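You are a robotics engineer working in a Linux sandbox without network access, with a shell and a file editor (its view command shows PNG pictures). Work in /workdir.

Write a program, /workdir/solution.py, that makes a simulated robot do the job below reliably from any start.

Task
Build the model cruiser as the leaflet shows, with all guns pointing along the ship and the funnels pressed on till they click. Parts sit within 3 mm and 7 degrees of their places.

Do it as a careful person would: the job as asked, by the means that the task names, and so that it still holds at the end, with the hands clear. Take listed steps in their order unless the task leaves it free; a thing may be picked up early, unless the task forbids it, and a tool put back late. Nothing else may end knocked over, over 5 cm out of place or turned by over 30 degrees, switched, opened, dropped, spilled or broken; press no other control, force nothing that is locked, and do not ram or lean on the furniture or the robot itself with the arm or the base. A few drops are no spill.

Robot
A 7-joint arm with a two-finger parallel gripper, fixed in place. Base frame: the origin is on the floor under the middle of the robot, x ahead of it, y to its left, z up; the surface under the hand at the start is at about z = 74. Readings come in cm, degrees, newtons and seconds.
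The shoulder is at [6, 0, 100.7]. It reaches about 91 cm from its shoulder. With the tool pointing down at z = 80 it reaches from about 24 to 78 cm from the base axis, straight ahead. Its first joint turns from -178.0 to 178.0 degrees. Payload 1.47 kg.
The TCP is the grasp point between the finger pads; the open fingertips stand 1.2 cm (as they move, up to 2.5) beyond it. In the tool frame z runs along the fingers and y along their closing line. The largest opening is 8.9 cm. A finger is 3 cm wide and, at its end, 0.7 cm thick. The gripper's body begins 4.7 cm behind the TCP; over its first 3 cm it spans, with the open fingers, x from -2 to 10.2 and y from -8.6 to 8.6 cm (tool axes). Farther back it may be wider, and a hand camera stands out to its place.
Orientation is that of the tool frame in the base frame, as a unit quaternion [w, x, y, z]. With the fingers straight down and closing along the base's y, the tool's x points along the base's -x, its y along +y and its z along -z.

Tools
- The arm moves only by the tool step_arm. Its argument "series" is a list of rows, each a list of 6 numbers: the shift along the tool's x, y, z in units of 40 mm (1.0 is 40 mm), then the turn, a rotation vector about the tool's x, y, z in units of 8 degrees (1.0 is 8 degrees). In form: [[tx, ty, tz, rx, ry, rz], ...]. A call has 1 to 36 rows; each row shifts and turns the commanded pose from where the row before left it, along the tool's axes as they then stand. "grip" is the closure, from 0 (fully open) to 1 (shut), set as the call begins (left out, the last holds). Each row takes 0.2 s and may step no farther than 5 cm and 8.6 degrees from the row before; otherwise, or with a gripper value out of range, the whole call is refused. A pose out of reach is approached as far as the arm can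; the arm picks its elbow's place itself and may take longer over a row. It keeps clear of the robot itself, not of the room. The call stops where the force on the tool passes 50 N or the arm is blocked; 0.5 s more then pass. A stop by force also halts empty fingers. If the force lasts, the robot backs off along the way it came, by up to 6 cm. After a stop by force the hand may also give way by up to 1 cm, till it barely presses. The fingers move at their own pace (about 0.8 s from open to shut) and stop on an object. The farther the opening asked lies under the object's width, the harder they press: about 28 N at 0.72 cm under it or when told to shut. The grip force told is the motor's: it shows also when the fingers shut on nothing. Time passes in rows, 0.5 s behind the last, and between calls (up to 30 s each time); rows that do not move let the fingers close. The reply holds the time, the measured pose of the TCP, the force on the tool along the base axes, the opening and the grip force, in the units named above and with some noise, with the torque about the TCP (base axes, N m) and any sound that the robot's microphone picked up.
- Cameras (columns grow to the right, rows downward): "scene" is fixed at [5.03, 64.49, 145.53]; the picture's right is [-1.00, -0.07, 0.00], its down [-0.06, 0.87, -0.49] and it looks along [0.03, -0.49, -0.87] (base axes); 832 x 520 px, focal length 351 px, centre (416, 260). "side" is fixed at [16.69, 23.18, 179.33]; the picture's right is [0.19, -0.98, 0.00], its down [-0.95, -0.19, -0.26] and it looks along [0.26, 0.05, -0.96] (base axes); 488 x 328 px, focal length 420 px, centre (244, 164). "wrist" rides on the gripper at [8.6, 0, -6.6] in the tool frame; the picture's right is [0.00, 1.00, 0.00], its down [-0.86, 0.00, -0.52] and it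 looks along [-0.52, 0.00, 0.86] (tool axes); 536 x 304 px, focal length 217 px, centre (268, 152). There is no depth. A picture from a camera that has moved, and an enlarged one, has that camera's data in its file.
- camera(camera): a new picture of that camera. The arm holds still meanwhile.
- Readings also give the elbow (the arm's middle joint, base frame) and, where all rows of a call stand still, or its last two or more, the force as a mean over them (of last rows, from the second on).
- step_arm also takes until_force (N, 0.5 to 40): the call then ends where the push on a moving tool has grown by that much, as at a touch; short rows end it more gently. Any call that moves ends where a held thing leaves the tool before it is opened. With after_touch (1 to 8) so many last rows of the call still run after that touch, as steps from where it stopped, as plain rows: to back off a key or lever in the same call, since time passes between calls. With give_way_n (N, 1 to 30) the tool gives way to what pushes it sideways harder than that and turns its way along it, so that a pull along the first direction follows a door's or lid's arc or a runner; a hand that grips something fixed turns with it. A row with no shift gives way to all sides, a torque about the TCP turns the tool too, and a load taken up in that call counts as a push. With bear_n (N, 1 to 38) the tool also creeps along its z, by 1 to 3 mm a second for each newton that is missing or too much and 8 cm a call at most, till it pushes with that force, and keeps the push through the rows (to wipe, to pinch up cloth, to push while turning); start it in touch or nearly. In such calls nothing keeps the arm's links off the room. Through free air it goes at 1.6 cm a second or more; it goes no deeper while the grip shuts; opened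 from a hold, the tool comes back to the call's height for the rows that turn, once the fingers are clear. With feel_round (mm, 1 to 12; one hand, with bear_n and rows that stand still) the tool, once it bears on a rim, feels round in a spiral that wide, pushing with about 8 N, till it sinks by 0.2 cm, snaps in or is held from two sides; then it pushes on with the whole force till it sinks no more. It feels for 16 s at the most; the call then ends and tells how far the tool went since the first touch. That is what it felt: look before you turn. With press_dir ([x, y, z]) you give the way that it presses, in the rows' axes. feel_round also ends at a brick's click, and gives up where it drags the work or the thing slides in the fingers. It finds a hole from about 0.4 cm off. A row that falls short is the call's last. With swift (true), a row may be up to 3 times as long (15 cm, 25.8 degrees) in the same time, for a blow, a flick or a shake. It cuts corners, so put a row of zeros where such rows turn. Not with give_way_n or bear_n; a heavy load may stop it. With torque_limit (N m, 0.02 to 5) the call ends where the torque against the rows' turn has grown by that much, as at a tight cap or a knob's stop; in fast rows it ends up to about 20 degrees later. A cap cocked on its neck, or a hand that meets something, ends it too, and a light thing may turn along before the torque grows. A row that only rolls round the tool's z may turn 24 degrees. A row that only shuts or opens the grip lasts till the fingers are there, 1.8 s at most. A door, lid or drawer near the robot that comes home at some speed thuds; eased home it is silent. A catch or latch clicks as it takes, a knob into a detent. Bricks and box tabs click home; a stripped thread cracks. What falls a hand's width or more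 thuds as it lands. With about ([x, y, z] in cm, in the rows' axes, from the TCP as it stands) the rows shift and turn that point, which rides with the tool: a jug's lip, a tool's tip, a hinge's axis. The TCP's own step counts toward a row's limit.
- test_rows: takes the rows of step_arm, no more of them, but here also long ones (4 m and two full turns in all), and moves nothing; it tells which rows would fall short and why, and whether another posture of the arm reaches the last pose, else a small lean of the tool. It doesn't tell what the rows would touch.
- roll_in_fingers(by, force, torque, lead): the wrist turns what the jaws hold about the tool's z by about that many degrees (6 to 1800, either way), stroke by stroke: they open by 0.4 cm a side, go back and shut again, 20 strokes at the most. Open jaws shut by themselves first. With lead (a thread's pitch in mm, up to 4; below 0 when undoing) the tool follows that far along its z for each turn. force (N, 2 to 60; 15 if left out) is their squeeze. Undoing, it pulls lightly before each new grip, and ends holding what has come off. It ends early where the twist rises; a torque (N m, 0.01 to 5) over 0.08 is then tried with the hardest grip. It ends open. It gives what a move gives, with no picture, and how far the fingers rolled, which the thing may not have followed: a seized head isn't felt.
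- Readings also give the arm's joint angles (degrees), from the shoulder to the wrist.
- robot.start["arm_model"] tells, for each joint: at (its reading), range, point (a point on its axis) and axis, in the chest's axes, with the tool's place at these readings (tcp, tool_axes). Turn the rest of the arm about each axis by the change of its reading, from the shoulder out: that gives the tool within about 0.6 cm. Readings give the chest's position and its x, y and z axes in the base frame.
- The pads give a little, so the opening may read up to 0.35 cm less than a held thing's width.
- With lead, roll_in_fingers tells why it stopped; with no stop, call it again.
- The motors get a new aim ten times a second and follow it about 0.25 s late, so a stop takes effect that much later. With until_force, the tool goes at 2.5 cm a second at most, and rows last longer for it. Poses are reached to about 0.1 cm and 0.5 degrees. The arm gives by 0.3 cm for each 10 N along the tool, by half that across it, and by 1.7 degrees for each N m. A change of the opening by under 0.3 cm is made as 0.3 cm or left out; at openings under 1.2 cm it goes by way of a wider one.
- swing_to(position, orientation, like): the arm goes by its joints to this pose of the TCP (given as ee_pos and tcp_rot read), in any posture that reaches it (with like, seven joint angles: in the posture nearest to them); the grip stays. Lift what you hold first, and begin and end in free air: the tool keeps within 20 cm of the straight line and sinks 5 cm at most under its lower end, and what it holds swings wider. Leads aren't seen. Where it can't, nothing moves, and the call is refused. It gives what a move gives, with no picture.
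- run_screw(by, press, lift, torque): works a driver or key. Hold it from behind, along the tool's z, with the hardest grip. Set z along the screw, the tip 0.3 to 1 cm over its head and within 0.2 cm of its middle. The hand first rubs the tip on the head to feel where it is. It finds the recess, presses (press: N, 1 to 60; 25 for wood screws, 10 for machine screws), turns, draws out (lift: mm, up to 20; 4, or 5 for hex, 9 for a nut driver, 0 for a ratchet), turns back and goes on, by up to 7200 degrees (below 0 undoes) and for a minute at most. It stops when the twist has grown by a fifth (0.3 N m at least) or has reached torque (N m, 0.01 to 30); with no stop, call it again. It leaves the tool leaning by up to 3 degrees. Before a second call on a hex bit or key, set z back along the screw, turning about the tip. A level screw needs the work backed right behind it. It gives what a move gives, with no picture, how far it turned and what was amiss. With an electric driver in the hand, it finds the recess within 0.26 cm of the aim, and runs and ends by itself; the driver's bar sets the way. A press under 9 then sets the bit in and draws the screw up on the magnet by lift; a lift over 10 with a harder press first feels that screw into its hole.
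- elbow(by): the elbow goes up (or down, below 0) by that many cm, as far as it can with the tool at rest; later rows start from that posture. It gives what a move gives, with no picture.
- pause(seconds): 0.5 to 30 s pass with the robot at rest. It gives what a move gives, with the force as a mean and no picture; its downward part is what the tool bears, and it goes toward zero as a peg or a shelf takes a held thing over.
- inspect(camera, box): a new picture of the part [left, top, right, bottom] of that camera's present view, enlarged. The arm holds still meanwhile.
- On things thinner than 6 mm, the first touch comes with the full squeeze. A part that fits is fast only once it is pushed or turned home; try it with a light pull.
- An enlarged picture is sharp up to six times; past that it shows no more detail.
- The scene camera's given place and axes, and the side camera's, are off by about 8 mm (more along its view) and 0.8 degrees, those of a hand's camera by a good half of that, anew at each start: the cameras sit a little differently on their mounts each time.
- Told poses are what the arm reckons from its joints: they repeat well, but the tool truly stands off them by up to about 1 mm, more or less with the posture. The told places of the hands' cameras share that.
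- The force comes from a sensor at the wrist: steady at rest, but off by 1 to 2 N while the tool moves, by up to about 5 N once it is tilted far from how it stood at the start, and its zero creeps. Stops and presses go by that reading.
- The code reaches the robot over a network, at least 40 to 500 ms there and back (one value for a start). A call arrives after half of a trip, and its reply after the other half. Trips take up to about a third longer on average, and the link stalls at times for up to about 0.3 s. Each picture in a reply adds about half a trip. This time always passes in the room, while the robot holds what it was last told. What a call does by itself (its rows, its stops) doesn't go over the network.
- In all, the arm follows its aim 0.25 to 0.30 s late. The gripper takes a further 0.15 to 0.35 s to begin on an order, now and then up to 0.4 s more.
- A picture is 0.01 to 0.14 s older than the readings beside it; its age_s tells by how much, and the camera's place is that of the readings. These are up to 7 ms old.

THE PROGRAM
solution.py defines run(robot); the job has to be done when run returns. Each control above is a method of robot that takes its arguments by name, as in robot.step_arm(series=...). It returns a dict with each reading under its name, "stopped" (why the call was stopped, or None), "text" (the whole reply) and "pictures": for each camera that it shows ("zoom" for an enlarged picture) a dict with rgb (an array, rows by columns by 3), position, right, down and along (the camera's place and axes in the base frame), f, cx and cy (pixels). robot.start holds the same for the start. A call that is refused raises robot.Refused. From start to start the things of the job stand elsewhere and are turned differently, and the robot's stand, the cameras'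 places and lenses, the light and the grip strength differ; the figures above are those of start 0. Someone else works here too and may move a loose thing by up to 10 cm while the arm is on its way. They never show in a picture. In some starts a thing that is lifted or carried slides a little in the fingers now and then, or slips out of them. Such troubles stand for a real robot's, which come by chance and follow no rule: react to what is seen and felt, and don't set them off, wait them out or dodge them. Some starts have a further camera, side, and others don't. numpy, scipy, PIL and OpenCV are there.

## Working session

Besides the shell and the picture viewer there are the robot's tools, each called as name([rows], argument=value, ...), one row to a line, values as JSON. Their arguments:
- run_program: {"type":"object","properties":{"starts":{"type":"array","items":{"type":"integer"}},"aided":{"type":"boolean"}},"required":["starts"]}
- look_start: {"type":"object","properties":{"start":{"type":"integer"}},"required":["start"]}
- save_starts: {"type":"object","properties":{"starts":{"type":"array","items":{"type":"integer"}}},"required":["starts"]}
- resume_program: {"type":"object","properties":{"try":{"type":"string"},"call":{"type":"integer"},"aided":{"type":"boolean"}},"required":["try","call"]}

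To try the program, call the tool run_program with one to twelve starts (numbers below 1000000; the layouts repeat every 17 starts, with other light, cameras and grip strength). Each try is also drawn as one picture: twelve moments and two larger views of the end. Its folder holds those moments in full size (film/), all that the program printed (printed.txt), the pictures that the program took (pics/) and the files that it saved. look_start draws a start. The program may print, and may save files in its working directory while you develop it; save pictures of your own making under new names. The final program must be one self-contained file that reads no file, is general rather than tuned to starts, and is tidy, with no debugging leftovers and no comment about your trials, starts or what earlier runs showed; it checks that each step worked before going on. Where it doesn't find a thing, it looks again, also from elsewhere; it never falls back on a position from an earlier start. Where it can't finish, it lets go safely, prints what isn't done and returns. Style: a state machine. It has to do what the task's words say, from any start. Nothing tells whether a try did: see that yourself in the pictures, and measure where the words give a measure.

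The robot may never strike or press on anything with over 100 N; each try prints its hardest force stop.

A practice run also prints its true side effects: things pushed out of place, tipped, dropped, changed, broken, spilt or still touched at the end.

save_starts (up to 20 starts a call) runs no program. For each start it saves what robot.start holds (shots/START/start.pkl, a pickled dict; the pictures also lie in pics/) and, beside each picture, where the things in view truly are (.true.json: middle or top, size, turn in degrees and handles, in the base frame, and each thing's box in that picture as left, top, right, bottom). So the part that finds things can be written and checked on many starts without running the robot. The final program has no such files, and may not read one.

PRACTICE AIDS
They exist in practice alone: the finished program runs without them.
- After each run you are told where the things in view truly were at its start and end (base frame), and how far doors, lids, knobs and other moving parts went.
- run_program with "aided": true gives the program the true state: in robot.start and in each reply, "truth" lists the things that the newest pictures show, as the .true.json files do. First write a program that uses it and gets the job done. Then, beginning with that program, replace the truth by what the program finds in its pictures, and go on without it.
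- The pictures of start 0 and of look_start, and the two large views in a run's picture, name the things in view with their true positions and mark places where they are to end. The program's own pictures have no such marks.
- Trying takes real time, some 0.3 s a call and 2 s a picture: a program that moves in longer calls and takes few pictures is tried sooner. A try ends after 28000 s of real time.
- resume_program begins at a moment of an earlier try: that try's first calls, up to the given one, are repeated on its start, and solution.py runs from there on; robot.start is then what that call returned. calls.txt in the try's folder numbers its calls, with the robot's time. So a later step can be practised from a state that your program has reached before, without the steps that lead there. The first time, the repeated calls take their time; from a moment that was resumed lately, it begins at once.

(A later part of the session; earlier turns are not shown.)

View /workdir/runs/014_start0/film.png

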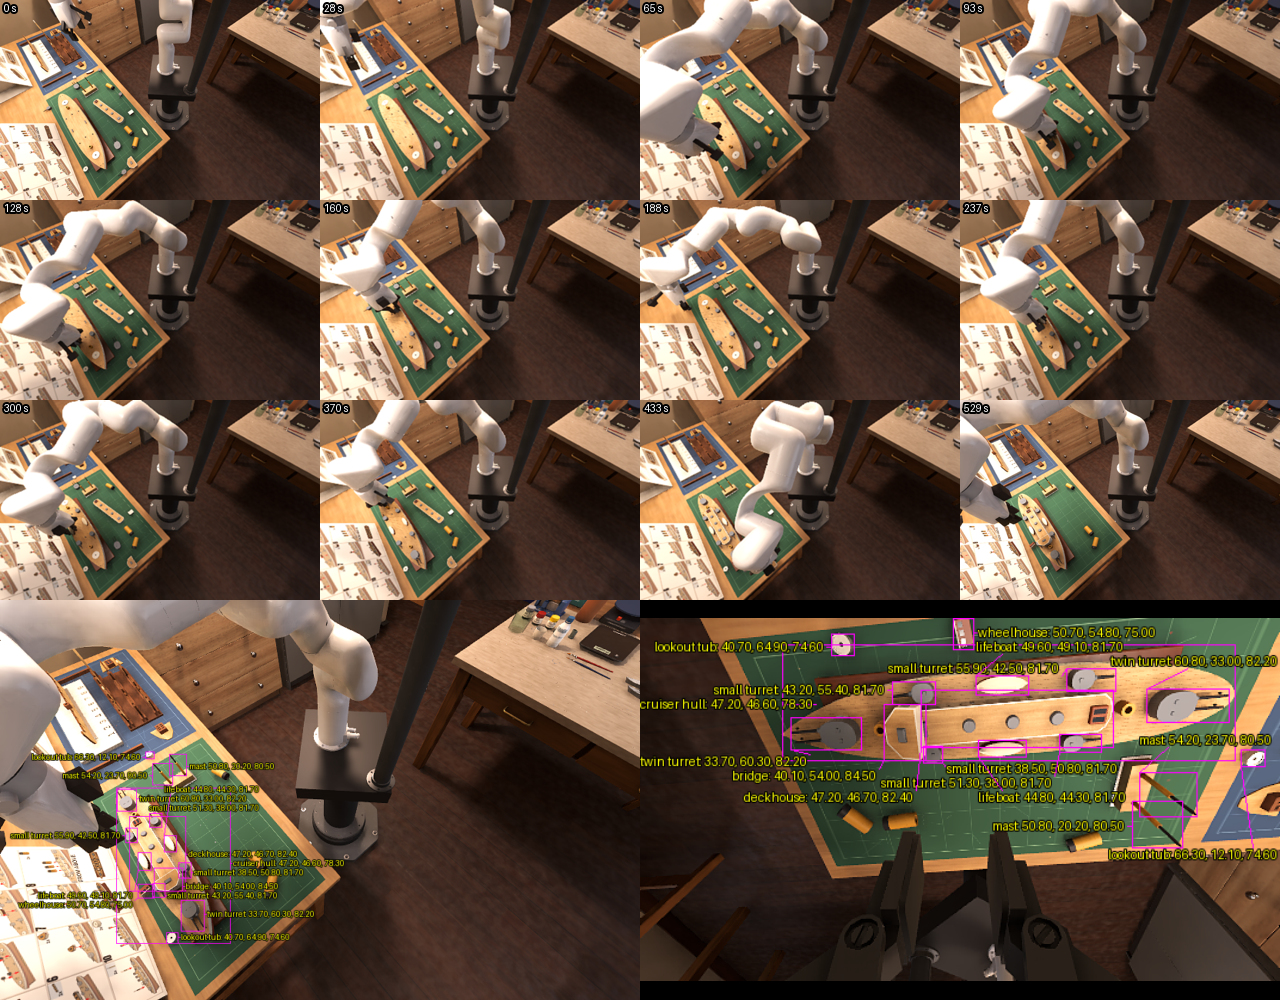

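```bash
cd /workdir; grep -vE '^ *[0-9.]+    \. |cand|found|kept' runs/014_start0/log.txt | grep -E '^ *[0-9]+\.[0-9] ' | cut -c1-190 | grep -v "STATE" | head -150
```

```text
   4.0 calibrate 8 0.324 [ 0.43 -0.26  0.04  0.21  0.21  0.06  0.3  -0.22  0.25 -0.17]
  13.7 PLAN small turret cost 0.2 w 1.9/3.6 lean 0 0 str 59.4 53.1 tw 39 -78 tilt 0.0 pad [0.  0.  2.8] at [23.3  65.54 74.8 ] True
  13.8 SEEN 0.447 0.78 [ 0.06  0.01  0.09 -0.06 -0.    0.14]
  13.8 GRIP 1.89 1.9 [-0.03 -0.04  0.04]
  14.0 HELD 0.789 [-0.12  0.09  0.02 -0.16 -0.16 -0.04] [0.03 0.01 0.03 0.38 0.4  0.19]
  14.1 HULL 0.906 [ 0.03  0.02 -0.03 -0.09 -0.08  0.02] [0.01 0.01 0.01 0.11 0.11 0.04]
  14.1 ERROR 0.17 [ 0.06  0.16  1.17 -0.15 -0.18 -0.17]
  14.1 HELD 0.781 [ 0.05 -0.08  0.03  0.06  0.13 -0.19] [0.03 0.01 0.03 0.4  0.44 0.2 ]
  14.2 HULL 0.829 [-0.02 -0.03 -0.01 -0.06  0.04 -0.1 ] [0.02 0.01 0.02 0.14 0.14 0.09]
  14.2 ERROR 0.05 [-0.05 -0.01  0.02  0.2   0.36  0.52]
  14.2 LEFT [-0.03 -0.02  0.01]
  14.2 DOWN -0.002 [-0.8 -1.7  3.8] t: 92.8
  14.3 CHECK fore small turret, port 0.809 0.862 [ 0.03  0.03  0.06  0.27  0.18 -0.08] (np.float64(0.0708367858031303), 0.33681910155524053)
  14.4 PLAN small turret cost 0.5 w 1.9/3.6 lean 0 0 str 38.1 59.6 tw -125 -79 tilt 0.2 pad [0.  0.  2.8] at [50.71  5.71 74.8 ] True
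  14.6 SEEN 0.803 0.846 [ 0.02 -0.05  0.08 -0.02 -0.11 -0.51]
  14.6 GRIP 1.89 1.9 [ 0.04 -0.    0.06]
  14.8 HELD 0.773 [-0.    0.11  0.12  0.12  0.06 -0.02] [0.03 0.01 0.03 0.38 0.41 0.19]
  14.9 HULL 0.885 [ 0.01  0.03  0.01 -0.03  0.01  0.05] [0.01 0.01 0.01 0.11 0.11 0.05]
  14.9 ERROR 0.097 [ 0.04  0.09  0.91 -0.02 -0.04  0.01]
  15.0 HELD 0.79 [ 0.01  0.   -0.05 -0.02  0.08 -0.07] [0.03 0.01 0.03 0.4  0.44 0.2 ]
  15.0 HULL 0.616 [ 0.24  0.11 -0.17  0.06 -0.17  0.64] [0.02 0.04 0.03 0.17 0.18 0.17]
  15.0 ERROR 0.07 [-0.02 -0.07  0.14 -0.16  0.12 -0.56]
  15.1 LEFT [ 0.03 -0.03  0.07]
  15.1 DOWN 0.617 [-0.6 -0.5  0.1] t: 126.6
  15.1 HELD 0.747 [ 0.05 -0.03  0.02  0.1   0.18 -0.04] [0.03 0.01 0.03 0.4  0.45 0.2 ]
  15.2 HULL 0.601 [ 0.03 -0.03 -0.06 -0.   -0.07  0.72] [0.02 0.03 0.02 0.18 0.18 0.12]
  15.2 ERROR 0.122 [ 0.06  0.11  0.17 -0.16  0.28 -0.77]
  15.2 LEFT [ 0.06  0.01 -0.01]
  15.2 DOWN 0.269 [-1.3 -0.5  0.5] t: 132.5
  15.3 CHECK fore small turret, starboard 0.803 0.847 [-0.02 -0.05  0.23  0.08  0.18  1.1 ] (np.float64(0.23096169965848065), 1.1158471718022929)
  15.3 PLAN small turret cost 1.0 w 1.9/3.6 lean 7 7 str 30.4 52.8 tw -40 77 tilt 0.3 pad [0.3 0.  3. ] at [32.92 24.41 74.8 ] True
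  15.4 SEEN 0.628 0.735 [ 0.06 -0.04  0.04  0.02 -0.02  0.08]
  15.4 GRIP 1.89 1.9 [0.01 0.02 0.09]
  15.6 HELD 0.726 [ 0.04  0.01  0.01 -0.18  0.73  0.14] [0.03 0.01 0.03 0.39 0.37 0.2 ]
  15.7 HULL 0.406 [-0.16 -0.07  0.06 -0.05  0.01  1.04] [0.01 0.02 0.02 0.14 0.13 0.07]
  15.7 ERROR 0.084 [-0.09 -0.01  1.13 -0.08  0.5  -0.92]
  15.8 HELD 0.729 [ 0.03 -0.02  0.01  0.12  0.07 -0.05] [0.03 0.01 0.03 0.41 0.4  0.21]
  15.8 HULL 0.39 [-0.23 -0.01  0.01  0.1   0.1  -0.36] [0.02 0.02 0.02 0.13 0.16 0.08]
  15.8 ERROR 0.313 [-0.24 -0.2  -0.03 -0.14  0.75 -0.05]
  15.9 HELD 0.73 [ 0.03 -0.01 -0.04  0.11 -0.18 -0.07] [0.03 0.01 0.03 0.41 0.4  0.21]
  15.9 HULL 0.406 [-0.13  0.14 -0.07  0.07  0.07  0.52] [0.02 0.02 0.02 0.13 0.15 0.07]
  16.0 ERROR 0.154 [-0.13  0.08  0.08 -0.33 -0.46 -0.17]
  16.0 LEFT [-0.07  0.01  0.08]
  16.0 DOWN 0.847 [ 0.3 -0.1  0.9] t: 163.6
  16.0 HELD 0.74 [ 0.   -0.01  0.01 -0.06  0.18 -0.06] [0.03 0.01 0.03 0.41 0.4  0.21]
  16.1 HULL 0.41 [ 0.02  0.01 -0.07 -0.02  0.02  0.28] [0.02 0.02 0.02 0.14 0.14 0.07]
  16.1 ERROR 0.099 [ 0.08  0.05  0.13  0.06  0.11 -0.46]
  16.1 LEFT [-0.1   0.09 -0.05]
  16.1 DOWN 0.902 [0.6 0.3 0.7] t: 168.5
  16.2 FELT 0.292 [ 0.3 -0.1  0.5] t: 175.3
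  16.2 CHECK aft small turret, port 0.55 0.596 [-0.14 -0.2   0.23  0.38  0.55  6.59] (np.float64(0.43565579309656527), 6.62093535233323)
  16.3 PLAN small turret cost 1.6 w 1.9/3.6 lean 15 15 str 62.6 58.5 tw -29 97 tilt 0.1 pad [-1.   0.   2.9] at [73.61 36.1  74.8 ] True
  16.4 SEEN 0.753 0.834 [ 0.01 -0.02  0.05  0.08 -0.02 -0.91]
  16.4 GRIP 1.89 1.9 [ 0.09  0.08 -0.15]
  16.5 HELD 0.764 [-0.06  0.02  0.01  0.09  0.53 -0.08] [0.03 0.   0.03 0.39 0.48 0.23]
  16.7 HULL 0.375 [ 0.02 -0.08 -0.18  0.1  -0.05 -1.  ] [0.01 0.01 0.03 0.17 0.16 0.07]
  16.7 ERROR 0.222 [ 0.09 -0.21  1.2  -0.09  0.84  1.2 ]
  16.7 HELD 0.776 [ 0.07  0.    0.   -0.05  0.19  0.09] [0.03 0.   0.03 0.4  0.51 0.24]
  16.8 HULL 0.725 [ 0.01 -0.01  0.03  0.01 -0.01 -1.37] [0.02 0.03 0.05 0.2  0.19 0.12]
  16.8 ERROR 0.165 [ 0.09 -0.14 -0.01  0.09  0.02  1.4 ]
  16.8 LEFT [-0.03  0.03  0.02]
  16.8 DOWN 1.095 [ 0.4 -0.1  0.5] t: 204.5
  16.9 HELD 0.742 [-0.03 -0.04  0.01 -0.07  0.03 -0.12] [0.03 0.   0.03 0.4  0.53 0.24]
  16.9 HULL 0.827 [ 0.15 -0.11  0.29 -0.14 -0.22 -0.25] [0.02 0.02 0.04 0.2  0.19 0.11]
  16.9 ERROR 0.254 [ 0.22 -0.12 -0.35  0.01 -0.08  0.23]
  17.0 HELD 0.78 [-0.01 -0.    0.   -0.12 -0.24 -0.11] [0.03 0.   0.03 0.39 0.5  0.24]
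  17.0 HULL 0.828 [-0.02 -0.04  0.06 -0.04 -0.06  0.21] [0.02 0.02 0.04 0.2  0.19 0.13]
  17.0 ERROR 0.111 [-0.02  0.11 -0.11  0.12 -0.4  -0.37]
  17.0 LEFT [-0.06  0.05  0.  ]
  17.0 DOWN 0.074 [ 1.3 -1.1  4.3] t: 212.2
  17.1 CHECK aft small turret, starboard 0.803 0.848 [ 0.02 -0.04  0.11  0.46  0.28  0.2 ] (np.float64(0.131886073864149), 0.577353834232257)
  17.2 PLAN lifeboat cost 0.4 w 1.6/3.3 lean 0 0 str 44.6 51.7 tw -27 -86 tilt 0.4 pad [0.  0.  2.8] at [57.71  6.87 74.75] True
  17.3 SEEN 0.694 0.921 [ 0.   -0.13 -0.05 -0.05  0.01 -0.19]
  17.3 GRIP 1.57 1.6 [ 0.   -0.02  0.06]
  17.6 HELD 0.769 [-0.15  0.09  0.12 -0.   -1.58  0.08] [0.03 0.   0.04 0.31 0.46 0.17]
  17.7 HULL 0.939 [ 0.09  0.11  0.07  0.12  0.23 -0.52] [0.01 0.01 0.01 0.16 0.15 0.06]
  17.7 ERROR 0.256 [-0.24 -0.09  0.98 -0.18  1.97  0.35]
  17.7 HELD 0.676 [-0.03 -0.01  0.03  0.25 -0.54  0.03] [0.04 0.01 0.04 0.35 0.52 0.18]
  17.8 HULL 0.833 [ 0.42  0.03 -0.25 -0.    0.13 -0.27] [0.03 0.03 0.02 0.19 0.17 0.1 ]
  17.8 ERROR 0.437 [0.21 0.38 0.22 0.03 0.38 0.45]
  17.8 HELD 0.666 [ 0.04  0.03  0.02 -0.09  0.02 -0.09] [0.04 0.01 0.04 0.36 0.52 0.18]
  17.9 HULL 0.664 [ 0.04  0.02 -0.05  0.1   0.21 -0.51] [0.02 0.02 0.02 0.19 0.17 0.12]
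  17.9 ERROR 0.016 [-0.02 -0.   -0.   -0.1   0.22  0.42]
  17.9 LEFT [-0.   -0.01  0.  ]
  17.9 DOWN 0.56 [ 0.  -0.1  0.8] t: 243.8
  18.0 HELD 0.596 [-0.04  0.01 -0.01 -0.02 -0.25  0.09] [0.04 0.01 0.04 0.38 0.55 0.18]
  18.0 HULL 0.703 [ 0.01 -0.02 -0.02  0.06  0.13  0.09] [0.02 0.02 0.02 0.19 0.17 0.11]
  18.0 ERROR 0.038 [ 0.03 -0.03  0.1  -0.22  0.45 -0.27]
  18.0 LEFT [-0.03 -0.08 -0.01]
  18.0 DOWN 0.604 [ 0.1 -0.1  0.6] t: 248.9
  18.0 FELT 0.044 [0.1 0.  0.6] t: 256.8
  18.1 CHECK port lifeboat 0.623 0.884 [-0.37 -0.16  0.1  -1.28 -0.89  0.74] (np.float64(0.41276947018222704), 1.7296778414281544)
  18.2 PLAN lifeboat cost 0.6 w 1.6/3.3 lean 0 0 str 38.8 59.0 tw 128 94 tilt 0.4 pad [0.  0.  2.8] at [15.11 45.46 74.75] True
  18.2 SEEN 0.704 0.904 [ 0.04 -0.01 -0.04  0.14  0.01 -0.29]
  18.3 GRIP 1.57 1.6 [-0.02  0.06 -0.06]
  18.4 HELD 0.788 [-0.12  0.02  0.15  0.2  -1.42 -0.12] [0.03 0.   0.04 0.32 0.46 0.17]
  18.5 HULL 0.549 [-0.41 -0.13 -0.26  0.05 -0.03  0.46] [0.02 0.02 0.02 0.17 0.16 0.09]
  18.6 ERROR 0.375 [-0.06 -0.37  1.21 -0.4  -1.51 -0.33]
  18.6 HELD 0.783 [-0.02 -0.    0.04  0.19 -0.19 -0.09] [0.03 0.   0.04 0.34 0.49 0.18]
  18.6 HULL 0.827 [-0.02  0.03  0.12  0.04  0.09  0.2 ] [0.14 0.14 0.03 0.2  0.19 0.12]
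  18.7 ERROR 0.041 [-0.01  0.04 -0.14 -0.01 -0.11 -0.2 ]
  18.7 LEFT [-0.02 -0.02  0.01]
  18.7 DOWN 0.709 [ 0.5 -0.1  0.4] t: 288.5
  18.8 HELD 0.796 [-0.01 -0.05 -0.03  0.04 -0.21  0.02] [0.03 0.   0.04 0.33 0.49 0.18]
  18.8 HULL 0.814 [-0.02  0.    0.04  0.    0.02  0.01] [0.14 0.14 0.03 0.2  0.19 0.11]
  18.8 ERROR 0.043 [-0.   -0.04 -0.   -0.11 -0.2  -0.22]
  18.8 LEFT [-0.04  0.04  0.01]
  18.8 DOWN 0.709 [0.  0.  0.6] t: 293.4
  18.8 FELT 0.199 [ 0.1 -0.2  1. ] t: 298.2
  18.9 CHECK starboard lifeboat 0.555 0.919 [-0.17  0.12  0.25  0.63  0.29  0.12] (np.float64(0.32547911954008263), 0.7070227203148478)
  20.6 PLAN twin turret cost 0.1 w 3.0/4.7 lean 0 0 str 51.8 58.8 tw 59 -71 tilt 0.5 pad [0.  0.  2.8] at [63.36 18.47 74.91] True
  20.7 SEEN 0.782 0.819 [ 0.   -0.09  0.05  0.19  0.05 -0.17]
  20.7 GRIP 3.0 3.0 [-0.03  0.07  0.03]
  21.0 HELD 0.816 [-0.14  0.08  0.   -0.08 -0.48  0.27] [0.02 0.   0.01 0.27 0.2  0.07]
  21.1 HULL 0.81 [-0.03  0.04  0.13  0.13  0.15  0.14] [0.03 0.02 0.05 0.17 0.17 0.1 ]
  21.1 ERROR 0.432 [ 0.26  0.34  0.91  0.15 -0.53 -0.56]
  21.1 HELD 0.819 [ 0.09  0.02  0.   -0.01 -0.32 -0.04] [0.02 0.   0.02 0.29 0.22 0.09]
  21.2 HULL 0.829 [-0.05  0.    0.16 -0.21 -0.21 -0.09] [0.03 0.03 0.04 0.16 0.16 0.1 ]
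  21.2 ERROR 0.016 [ 0.    0.02 -0.12 -0.27 -0.11  0.04]
  21.2 LEFT [ 0.03 -0.05  0.06]
  21.2 DOWN 0.073 [-0.4  1.   0.4] t: 333.4
  21.3 CHECK fore twin turret 0.786 0.833 [-0.04 -0.02  0.03 -0.45 -0.58  0.06] (np.float64(0.06917357443220035), 0.7359747479903807)
  23.9 PLAN twin turret cost 4.4 w 3.3/4.2 lean 7 7 str 50.6 54.0 tw -76 -121 tilt 0.4 pad [-0.7  0.   3.1] at [29.15 52.14 74.91] True
  24.0 SEEN 0.795 0.826 [-0.    0.01  0.08  0.08 -0.02 -0.64]
  24.0 GRIP 3.32 3.306 [ 0.01 -0.03 -0.05]
  24.2 HELD 0.847 [-0.1   0.1   0.09  0.22 -0.78  0.29] [0.02 0.01 0.02 0.24 0.21 0.17]
  24.3 HULL 0.838 [ 0.05  0.01  0.13 -0.26 -0.26  0.11] [0.02 0.01 0.03 0.1  0.12 0.07]
  24.3 ERROR 0.206 [-0.17  0.12  0.71 -0.23  0.3  -0.93]
  24.4 HELD 0.86 [ 0.   -0.03 -0.02  0.05  0.13  0.03] [0.02 0.01 0.02 0.25 0.22 0.18]
  24.4 HULL 0.835 [-0.   -0.01  0.   -0.07  0.06 -0.05] [0.05 0.03 0.04 0.11 0.13 0.15]
  24.4 ERROR 0.034 [ 0.03 -0.01  0.01 -0.02  0.05  0.36]
  24.4 LEFT [-0.02  0.    0.02]
  24.4 DOWN 0.063 [-0.1 -0.1  0.3] t: 370.4
  24.5 CHECK aft twin turret 0.836 0.877 [ 0.01  0.04  0.09  0.47 -0.19  0.55] (np.float64(0.09644682469056427), 0.7423874872003294)
  24.8 PLAN deckhouse cost 1.2 w 3.9/5.6 lean 0 1 str 40.6 55.2 tw 74 90 tilt 0.2 pad [-4.7  0.   2.8] at [37.48 35.01 75.44] True
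  24.9 SEEN 0.751 0.84 [ 0.02 -0.02 -0.04  0.15  0.17 -0.05]
  24.9 GRIP 3.83 3.88 [0.03 0.03 0.06]
  24.9 DROPPED
  25.6 PLAN deckhouse cost 1.2 w 3.9/5.6 lean 0 1 str 40.6 55.2 tw 73 90 tilt 0.2 pad [-4.7  0.   2.8] at [37.51 35.03 75.4 ] True
  25.7 SEEN 0.766 0.85 [-0.03 -0.05 -0.01  0.08  0.12 -0.1 ]
  25.7 GRIP 3.83 3.88 [-0.03  0.03  0.03]
  25.8 HELD 0.852 [-0.03  0.01 -0.02 -0.06  0.13 -0.07] [0.01 0.   0.01 0.23 0.08 0.03]
  25.9 HULL 0.942 [-0.02 -0.03  0.01  0.03 -0.11 -0.08] [0.02 0.02 0.03 0.16 0.16 0.09]
  25.9 ERROR 0.078 [-0.03  0.07  1.   -0.21 -0.15  0.25]
  26.1 HELD 0.849 [ 0.02  0.02 -0.02 -0.22 -0.06  0.17] [0.01 0.   0.01 0.23 0.08 0.03]
  26.1 HULL 0.89 [-0.    0.    0.03  0.1  -0.   -0.09] [0.01 0.01 0.02 0.14 0.13 0.07]
  26.1 ERROR 0.045 [ 0.05  0.   -0.03 -0.13  0.12 -0.19]
  26.2 LEFT [ 0.05 -0.04  0.08]
  26.2 DOWN -0.006 [-0.6  0.3 -0.1] t: 424.1
  26.2 CHECK deckhouse 0.741 0.833 [ 0.02 -0.03 -0.03  0.32  0.11  0.27] (np.float64(0.048202986274909966), 0.4206732649038305)
```

```bash
cd /workdir && cat > dev/ks <<'EOF'
#!/usr/bin/env python3
# ks run cols n1 n2 ... : sheet of kept overlays
import sys,glob,cv2,numpy as np
run,cols=sys.argv[1],int(sys.argv[2]); ims=[]
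for n in sys.argv[3:]:
    a,_,b=n.partition('-')
    for k in range(int(a),int(b or a)+1):
        for f in glob.glob(f'/workdir/runs/{run}*/k{k:03d}_*.jpg'):
            im=cv2.imread(f); cv2.putText(im,f.split('/')[-1][1:-4],(4,16),0,.55,(0,0,255),2); ims.append(im)
while len(ims)%cols: ims.append(np.zeros_like(ims[0]))
cv2.imwrite('/workdir/v/m.png',np.vstack([np.hstack(ims[i:i+cols]) for i in range(0,len(ims),cols)]))
EOF
chmod +x dev/ks; ls runs/014_start0 | tr '\n' ' '; dev/ks 014 3 1-3 6-9 12-13; grep -n -B8 -A3 DROPPED runs/014_start0/log.txt | cut -c1-200; tail -n 75 runs/014_start0/log.txt | cut -c1-220
```

```text
calls.txt film film.png k001_pick.jpg k002_align.jpg k003_align.jpg k004_check.jpg k005_pick.jpg k006_align.jpg k007_align.jpg k008_block.jpg k009_align.jpg k010_check.jpg k011_pick.jpg k012_align.jpg k013_align.jpg k014_align.jpg k015_block.jpg k016_align.jpg k017_check.jpg k018_pick.jpg k019_align.jpg k020_align.jpg k021_block.jpg k022_align.jpg k023_align.jpg k024_check.jpg k025_pick.jpg k026_align.jpg k027_align.jpg k028_align.jpg k029_block.jpg k030_align.jpg k031_check.jpg k032_pick.jpg k033_align.jpg k034_align.jpg k035_block.jpg k036_align.jpg k037_check.jpg k038_pick.jpg k039_align.jpg k040_align.jpg k041_check.jpg k042_pick.jpg k043_align.jpg k044_align.jpg k045_check.jpg k046_pick.jpg k047_pick.jpg k048_align.jpg k049_align.jpg k050_check.jpg k051_pick.jpg k052_align.jpg k053_align.jpg k054_check.jpg k055_pick.jpg k056_align.jpg k057_align.jpg k058_align.jpg k059_block.jpg k060_align.jpg k061_align.jpg k062_check.jpg log.txt pics printed.txt solution.py 693-  24.9    kept 46
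694-  24.9 STATE GRASP deckhouse
695-  24.9    . [41.54 32.53 79.3 ] w 5.51 0.1 F [ 0.2 -0.1 -0.3] j [ 63.  19. -21. 126.  12.  37.  66.]  
696-  24.9    . [41.5  32.57 76.84] w 5.51 0.1 F [ 0.1 -0.2 -0.4] j [ 62.  22. -19. 126.  14.  34.  64.]  
697-  24.9    . [41.51 32.59 76.85] w 3.83 27.9 F [-0.3 -0.4  2.1] j [ 62.  22. -19. 126.  14.  34.  64.]  
698-  24.9 GRIP 3.83 3.88 [0.03 0.03 0.06]
699-  24.9 STATE CARRY deckhouse
700-  24.9    . [41.49 32.51 80.24] w 2.81 0.1 F [ 0.2 -0.1 -0.4] j [ 63.  18. -21. 125.  10.  38.  66.] stopped in row 5: the held thing left the tool; the commanded pose is now the measured one 
701:  24.9 DROPPED
702-  24.9 STATE SEARCH deckhouse
703-  25.0    . [38.33 29.64 98.83] w 3.08 0.1 F [ 0.2  0.  -0.4] j [ 68. -22. -24. 140. -14.  41.  11.]  
704-  25.4   cand deckhouse 0.791 [37.51 35.03 75.4 ] [-0.  0.  1.]
tcp_rot: [0.009, 0.929, 0.364, -0.069]
wrist_force: [0.0, -0.4, 0.7]
moment: [0.03, 0.0, -0.01]
gripper_width: 2.13
gripper_force: 27.3
joint angles: [55.1, 45.2, -0.4, 63.9, 3.9, 78.2, 10.9]
elbow: [20.1, 20.0, 117.58]
joints allow a turn about the tool's z of: [180.0, -200.0]
chest position: [-0.01, 0.01, 100.7]
chest axes: [[1.0, 0.0, 0.0], [0.0, 1.0, 0.0], [0.0, 0.0, 1.0]]
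stopped in row 8: the force on the tool changed by as much as was asked; the commanded pose now lies on the row's line, as far along as the tool got
  27.8    kept 59
  27.8    . [41.6  52.94 89.  ] w 2.13 27.5 F [ 0.2  0.  -0.7] j [55. 45. -0. 63.  4. 79. 11.]  
  27.8 STATE ALIGN wheelhouse
  27.8 HELD 0.839 [ 0.03  0.01 -0.03  0.11 -0.01 -0.03] [0.03 0.01 0.03 0.44 0.25 0.41]
  27.9 HULL 0.512 [-0.32  0.3   0.18 -0.01  0.66  0.48] [0.07 0.05 0.06 0.19 0.16 0.34]
  27.9 BASE 0.328 [-0.05 -0.01  0.02  0.03 -0.04  0.13] [0.02 0.02 0.03 0.3  0.3  0.67]
  27.9    kept 60
  27.9 ERROR 0.458 [ 0.34  0.12  0.36 -0.16  0.06 -0.7 ]
  27.9    . [41.99 52.96 88.3 ] w 2.13 27.6 F [-0.1  0.9  6.6] j [55. 46. -0. 63.  4. 78. 10.]  
  27.9 STATE ALIGN wheelhouse
  28.0 HELD 0.877 [-0.03  0.03 -0.   -0.26 -0.04  0.02] [0.04 0.01 0.04 0.45 0.33 0.42]
  28.0 HULL 0.0 [0. 0. 0. 0. 0. 0.] [0.2  0.2  0.08 0.2  0.2  0.4 ]
  28.1 BASE 0.0 [0. 0. 0. 0. 0. 0.] [0.05 0.05 0.04 0.3  0.3  0.7 ]
  28.1    kept 61
  28.1 ERROR 2.233 [ 1.32 -0.12  0.45 -0.37  0.27 -0.06]
  28.1    . [43.29 52.66 87.59] w 2.13 27.5 F [-9.   4.9 33.8] j [52. 46.  1. 64.  5. 76.  7.]  
  28.1    . [44.   51.77 87.4 ] w 2.13 27.3 F [-5.1 10.6 26.3] j [52. 44.  1. 67.  5. 74.  6.]  
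  28.1 LEFT [0.21 0.31 0.3 ]
  28.1 STATE LOWER wheelhouse
  28.1    . [44.6  51.25 87.42] w 2.13 27.6 F [-0.3  0.4  1.5] j [51. 44.  0. 67.  4. 74.  6.] stopped in row 2: the force on the tool changed by as much as was asked; the commanded pose now lies on the row's line, as fa
  28.1 DOWN 1.317 [-0.3  0.4  1.5] t: 490.8
ee_pos: [44.6, 51.25, 87.42]
tcp_rot: [-0.011, 0.926, 0.373, -0.061]
wrist_force: [-0.3, 0.4, 1.5]
moment: [0.0, -0.11, 0.02]
gripper_width: 2.13
gripper_force: 27.6
joint angles: [51.3, 44.2, 0.2, 67.4, 4.5, 73.8, 6.1]
elbow: [21.1, 18.92, 118.0]
joints allow a turn about the tool's z of: [180.0, -200.0]
chest position: [-0.01, -0.01, 100.71]
chest axes: [[1.0, 0.0001, 0.0002], [-0.0001, 1.0, 0.0001], [-0.0002, -0.0001, 1.0]]
stopped in row 2: the force on the tool changed by as much as was asked; the commanded pose now lies on the row's line, as far along as the tool got
  28.1    . [44.66 52.1  86.51] w 2.08 26.8 F [ 0.  -0.1  7.5] j [51. 45.  0. 67.  5. 72. 10.]  
  28.1 FELT 0.408 [ 0.  -0.1  7.5] t: 507.4
ee_pos: [44.66, 52.1, 86.51]
tcp_rot: [-0.018, 0.938, 0.341, -0.056]
wrist_force: [0.0, -0.1, 7.5]
mean force: [3.3, -0.48, 7.46]
moment: [0.14, 0.17, 0.0]
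gripper_width: 2.08
gripper_force: 26.8
joint angles: [51.4, 45.3, 0.5, 67.1, 4.9, 71.9, 10.0]
elbow: [21.31, 19.19, 117.6]
joints allow a turn about the tool's z of: [180.0, -200.0]
the tool went since the first touch: [-0.21, 0.79, -0.16]
chest position: [0.0, -0.01, 100.71]
chest axes: [[1.0, 0.0, 0.0001], [0.0, 1.0, 0.0001], [-0.0001, -0.0001, 1.0]]
  28.1    . [44.68 52.11 86.51] w 2.08 27.4 F [0.7 0.3 5.3] j [51. 45.  0. 67.  5. 72. 10.]  
  28.1 STATE RELEASE wheelhouse
  28.1    . [44.69 52.11 86.53] w 3.0 0.1 F [ 0.2 -0.3 -0.1] j [51. 45.  0. 67.  5. 72. 10.]  
  28.1    . [45.15 52.04 91.12] w 3.0 0.0 F [ 0.  -0.2 -0.4] j [51. 45.  1. 60.  4. 80. 11.]  
  28.1 STATE CHECK wheelhouse
  28.2 CHECK wheelhouse 0.0 0.0 [0. 0. 0. 0. 0. 0.] (np.float64(0.7168946942552812), 13.722827769228854)
  28.2    kept 62
  28.2 STATE CHOOSE wheelhouse
  31.8 STATE CHOOSE fore funnel
  35.6 STATE CHOOSE middle funnel
  39.4 STATE CHOOSE aft funnel
  40.7 STATE CHOOSE fore mast
  42.1 STATE CHOOSE aft mast
  42.1 STATE INSPECT 
  42.1 STATE FINISH 
  42.1    . [ 43.35  49.59 103.95] w 3.0 0.1 F [ 0.  -0.1 -0.4] j [53. 33. -0. 60.  0. 88. 13.]  
```

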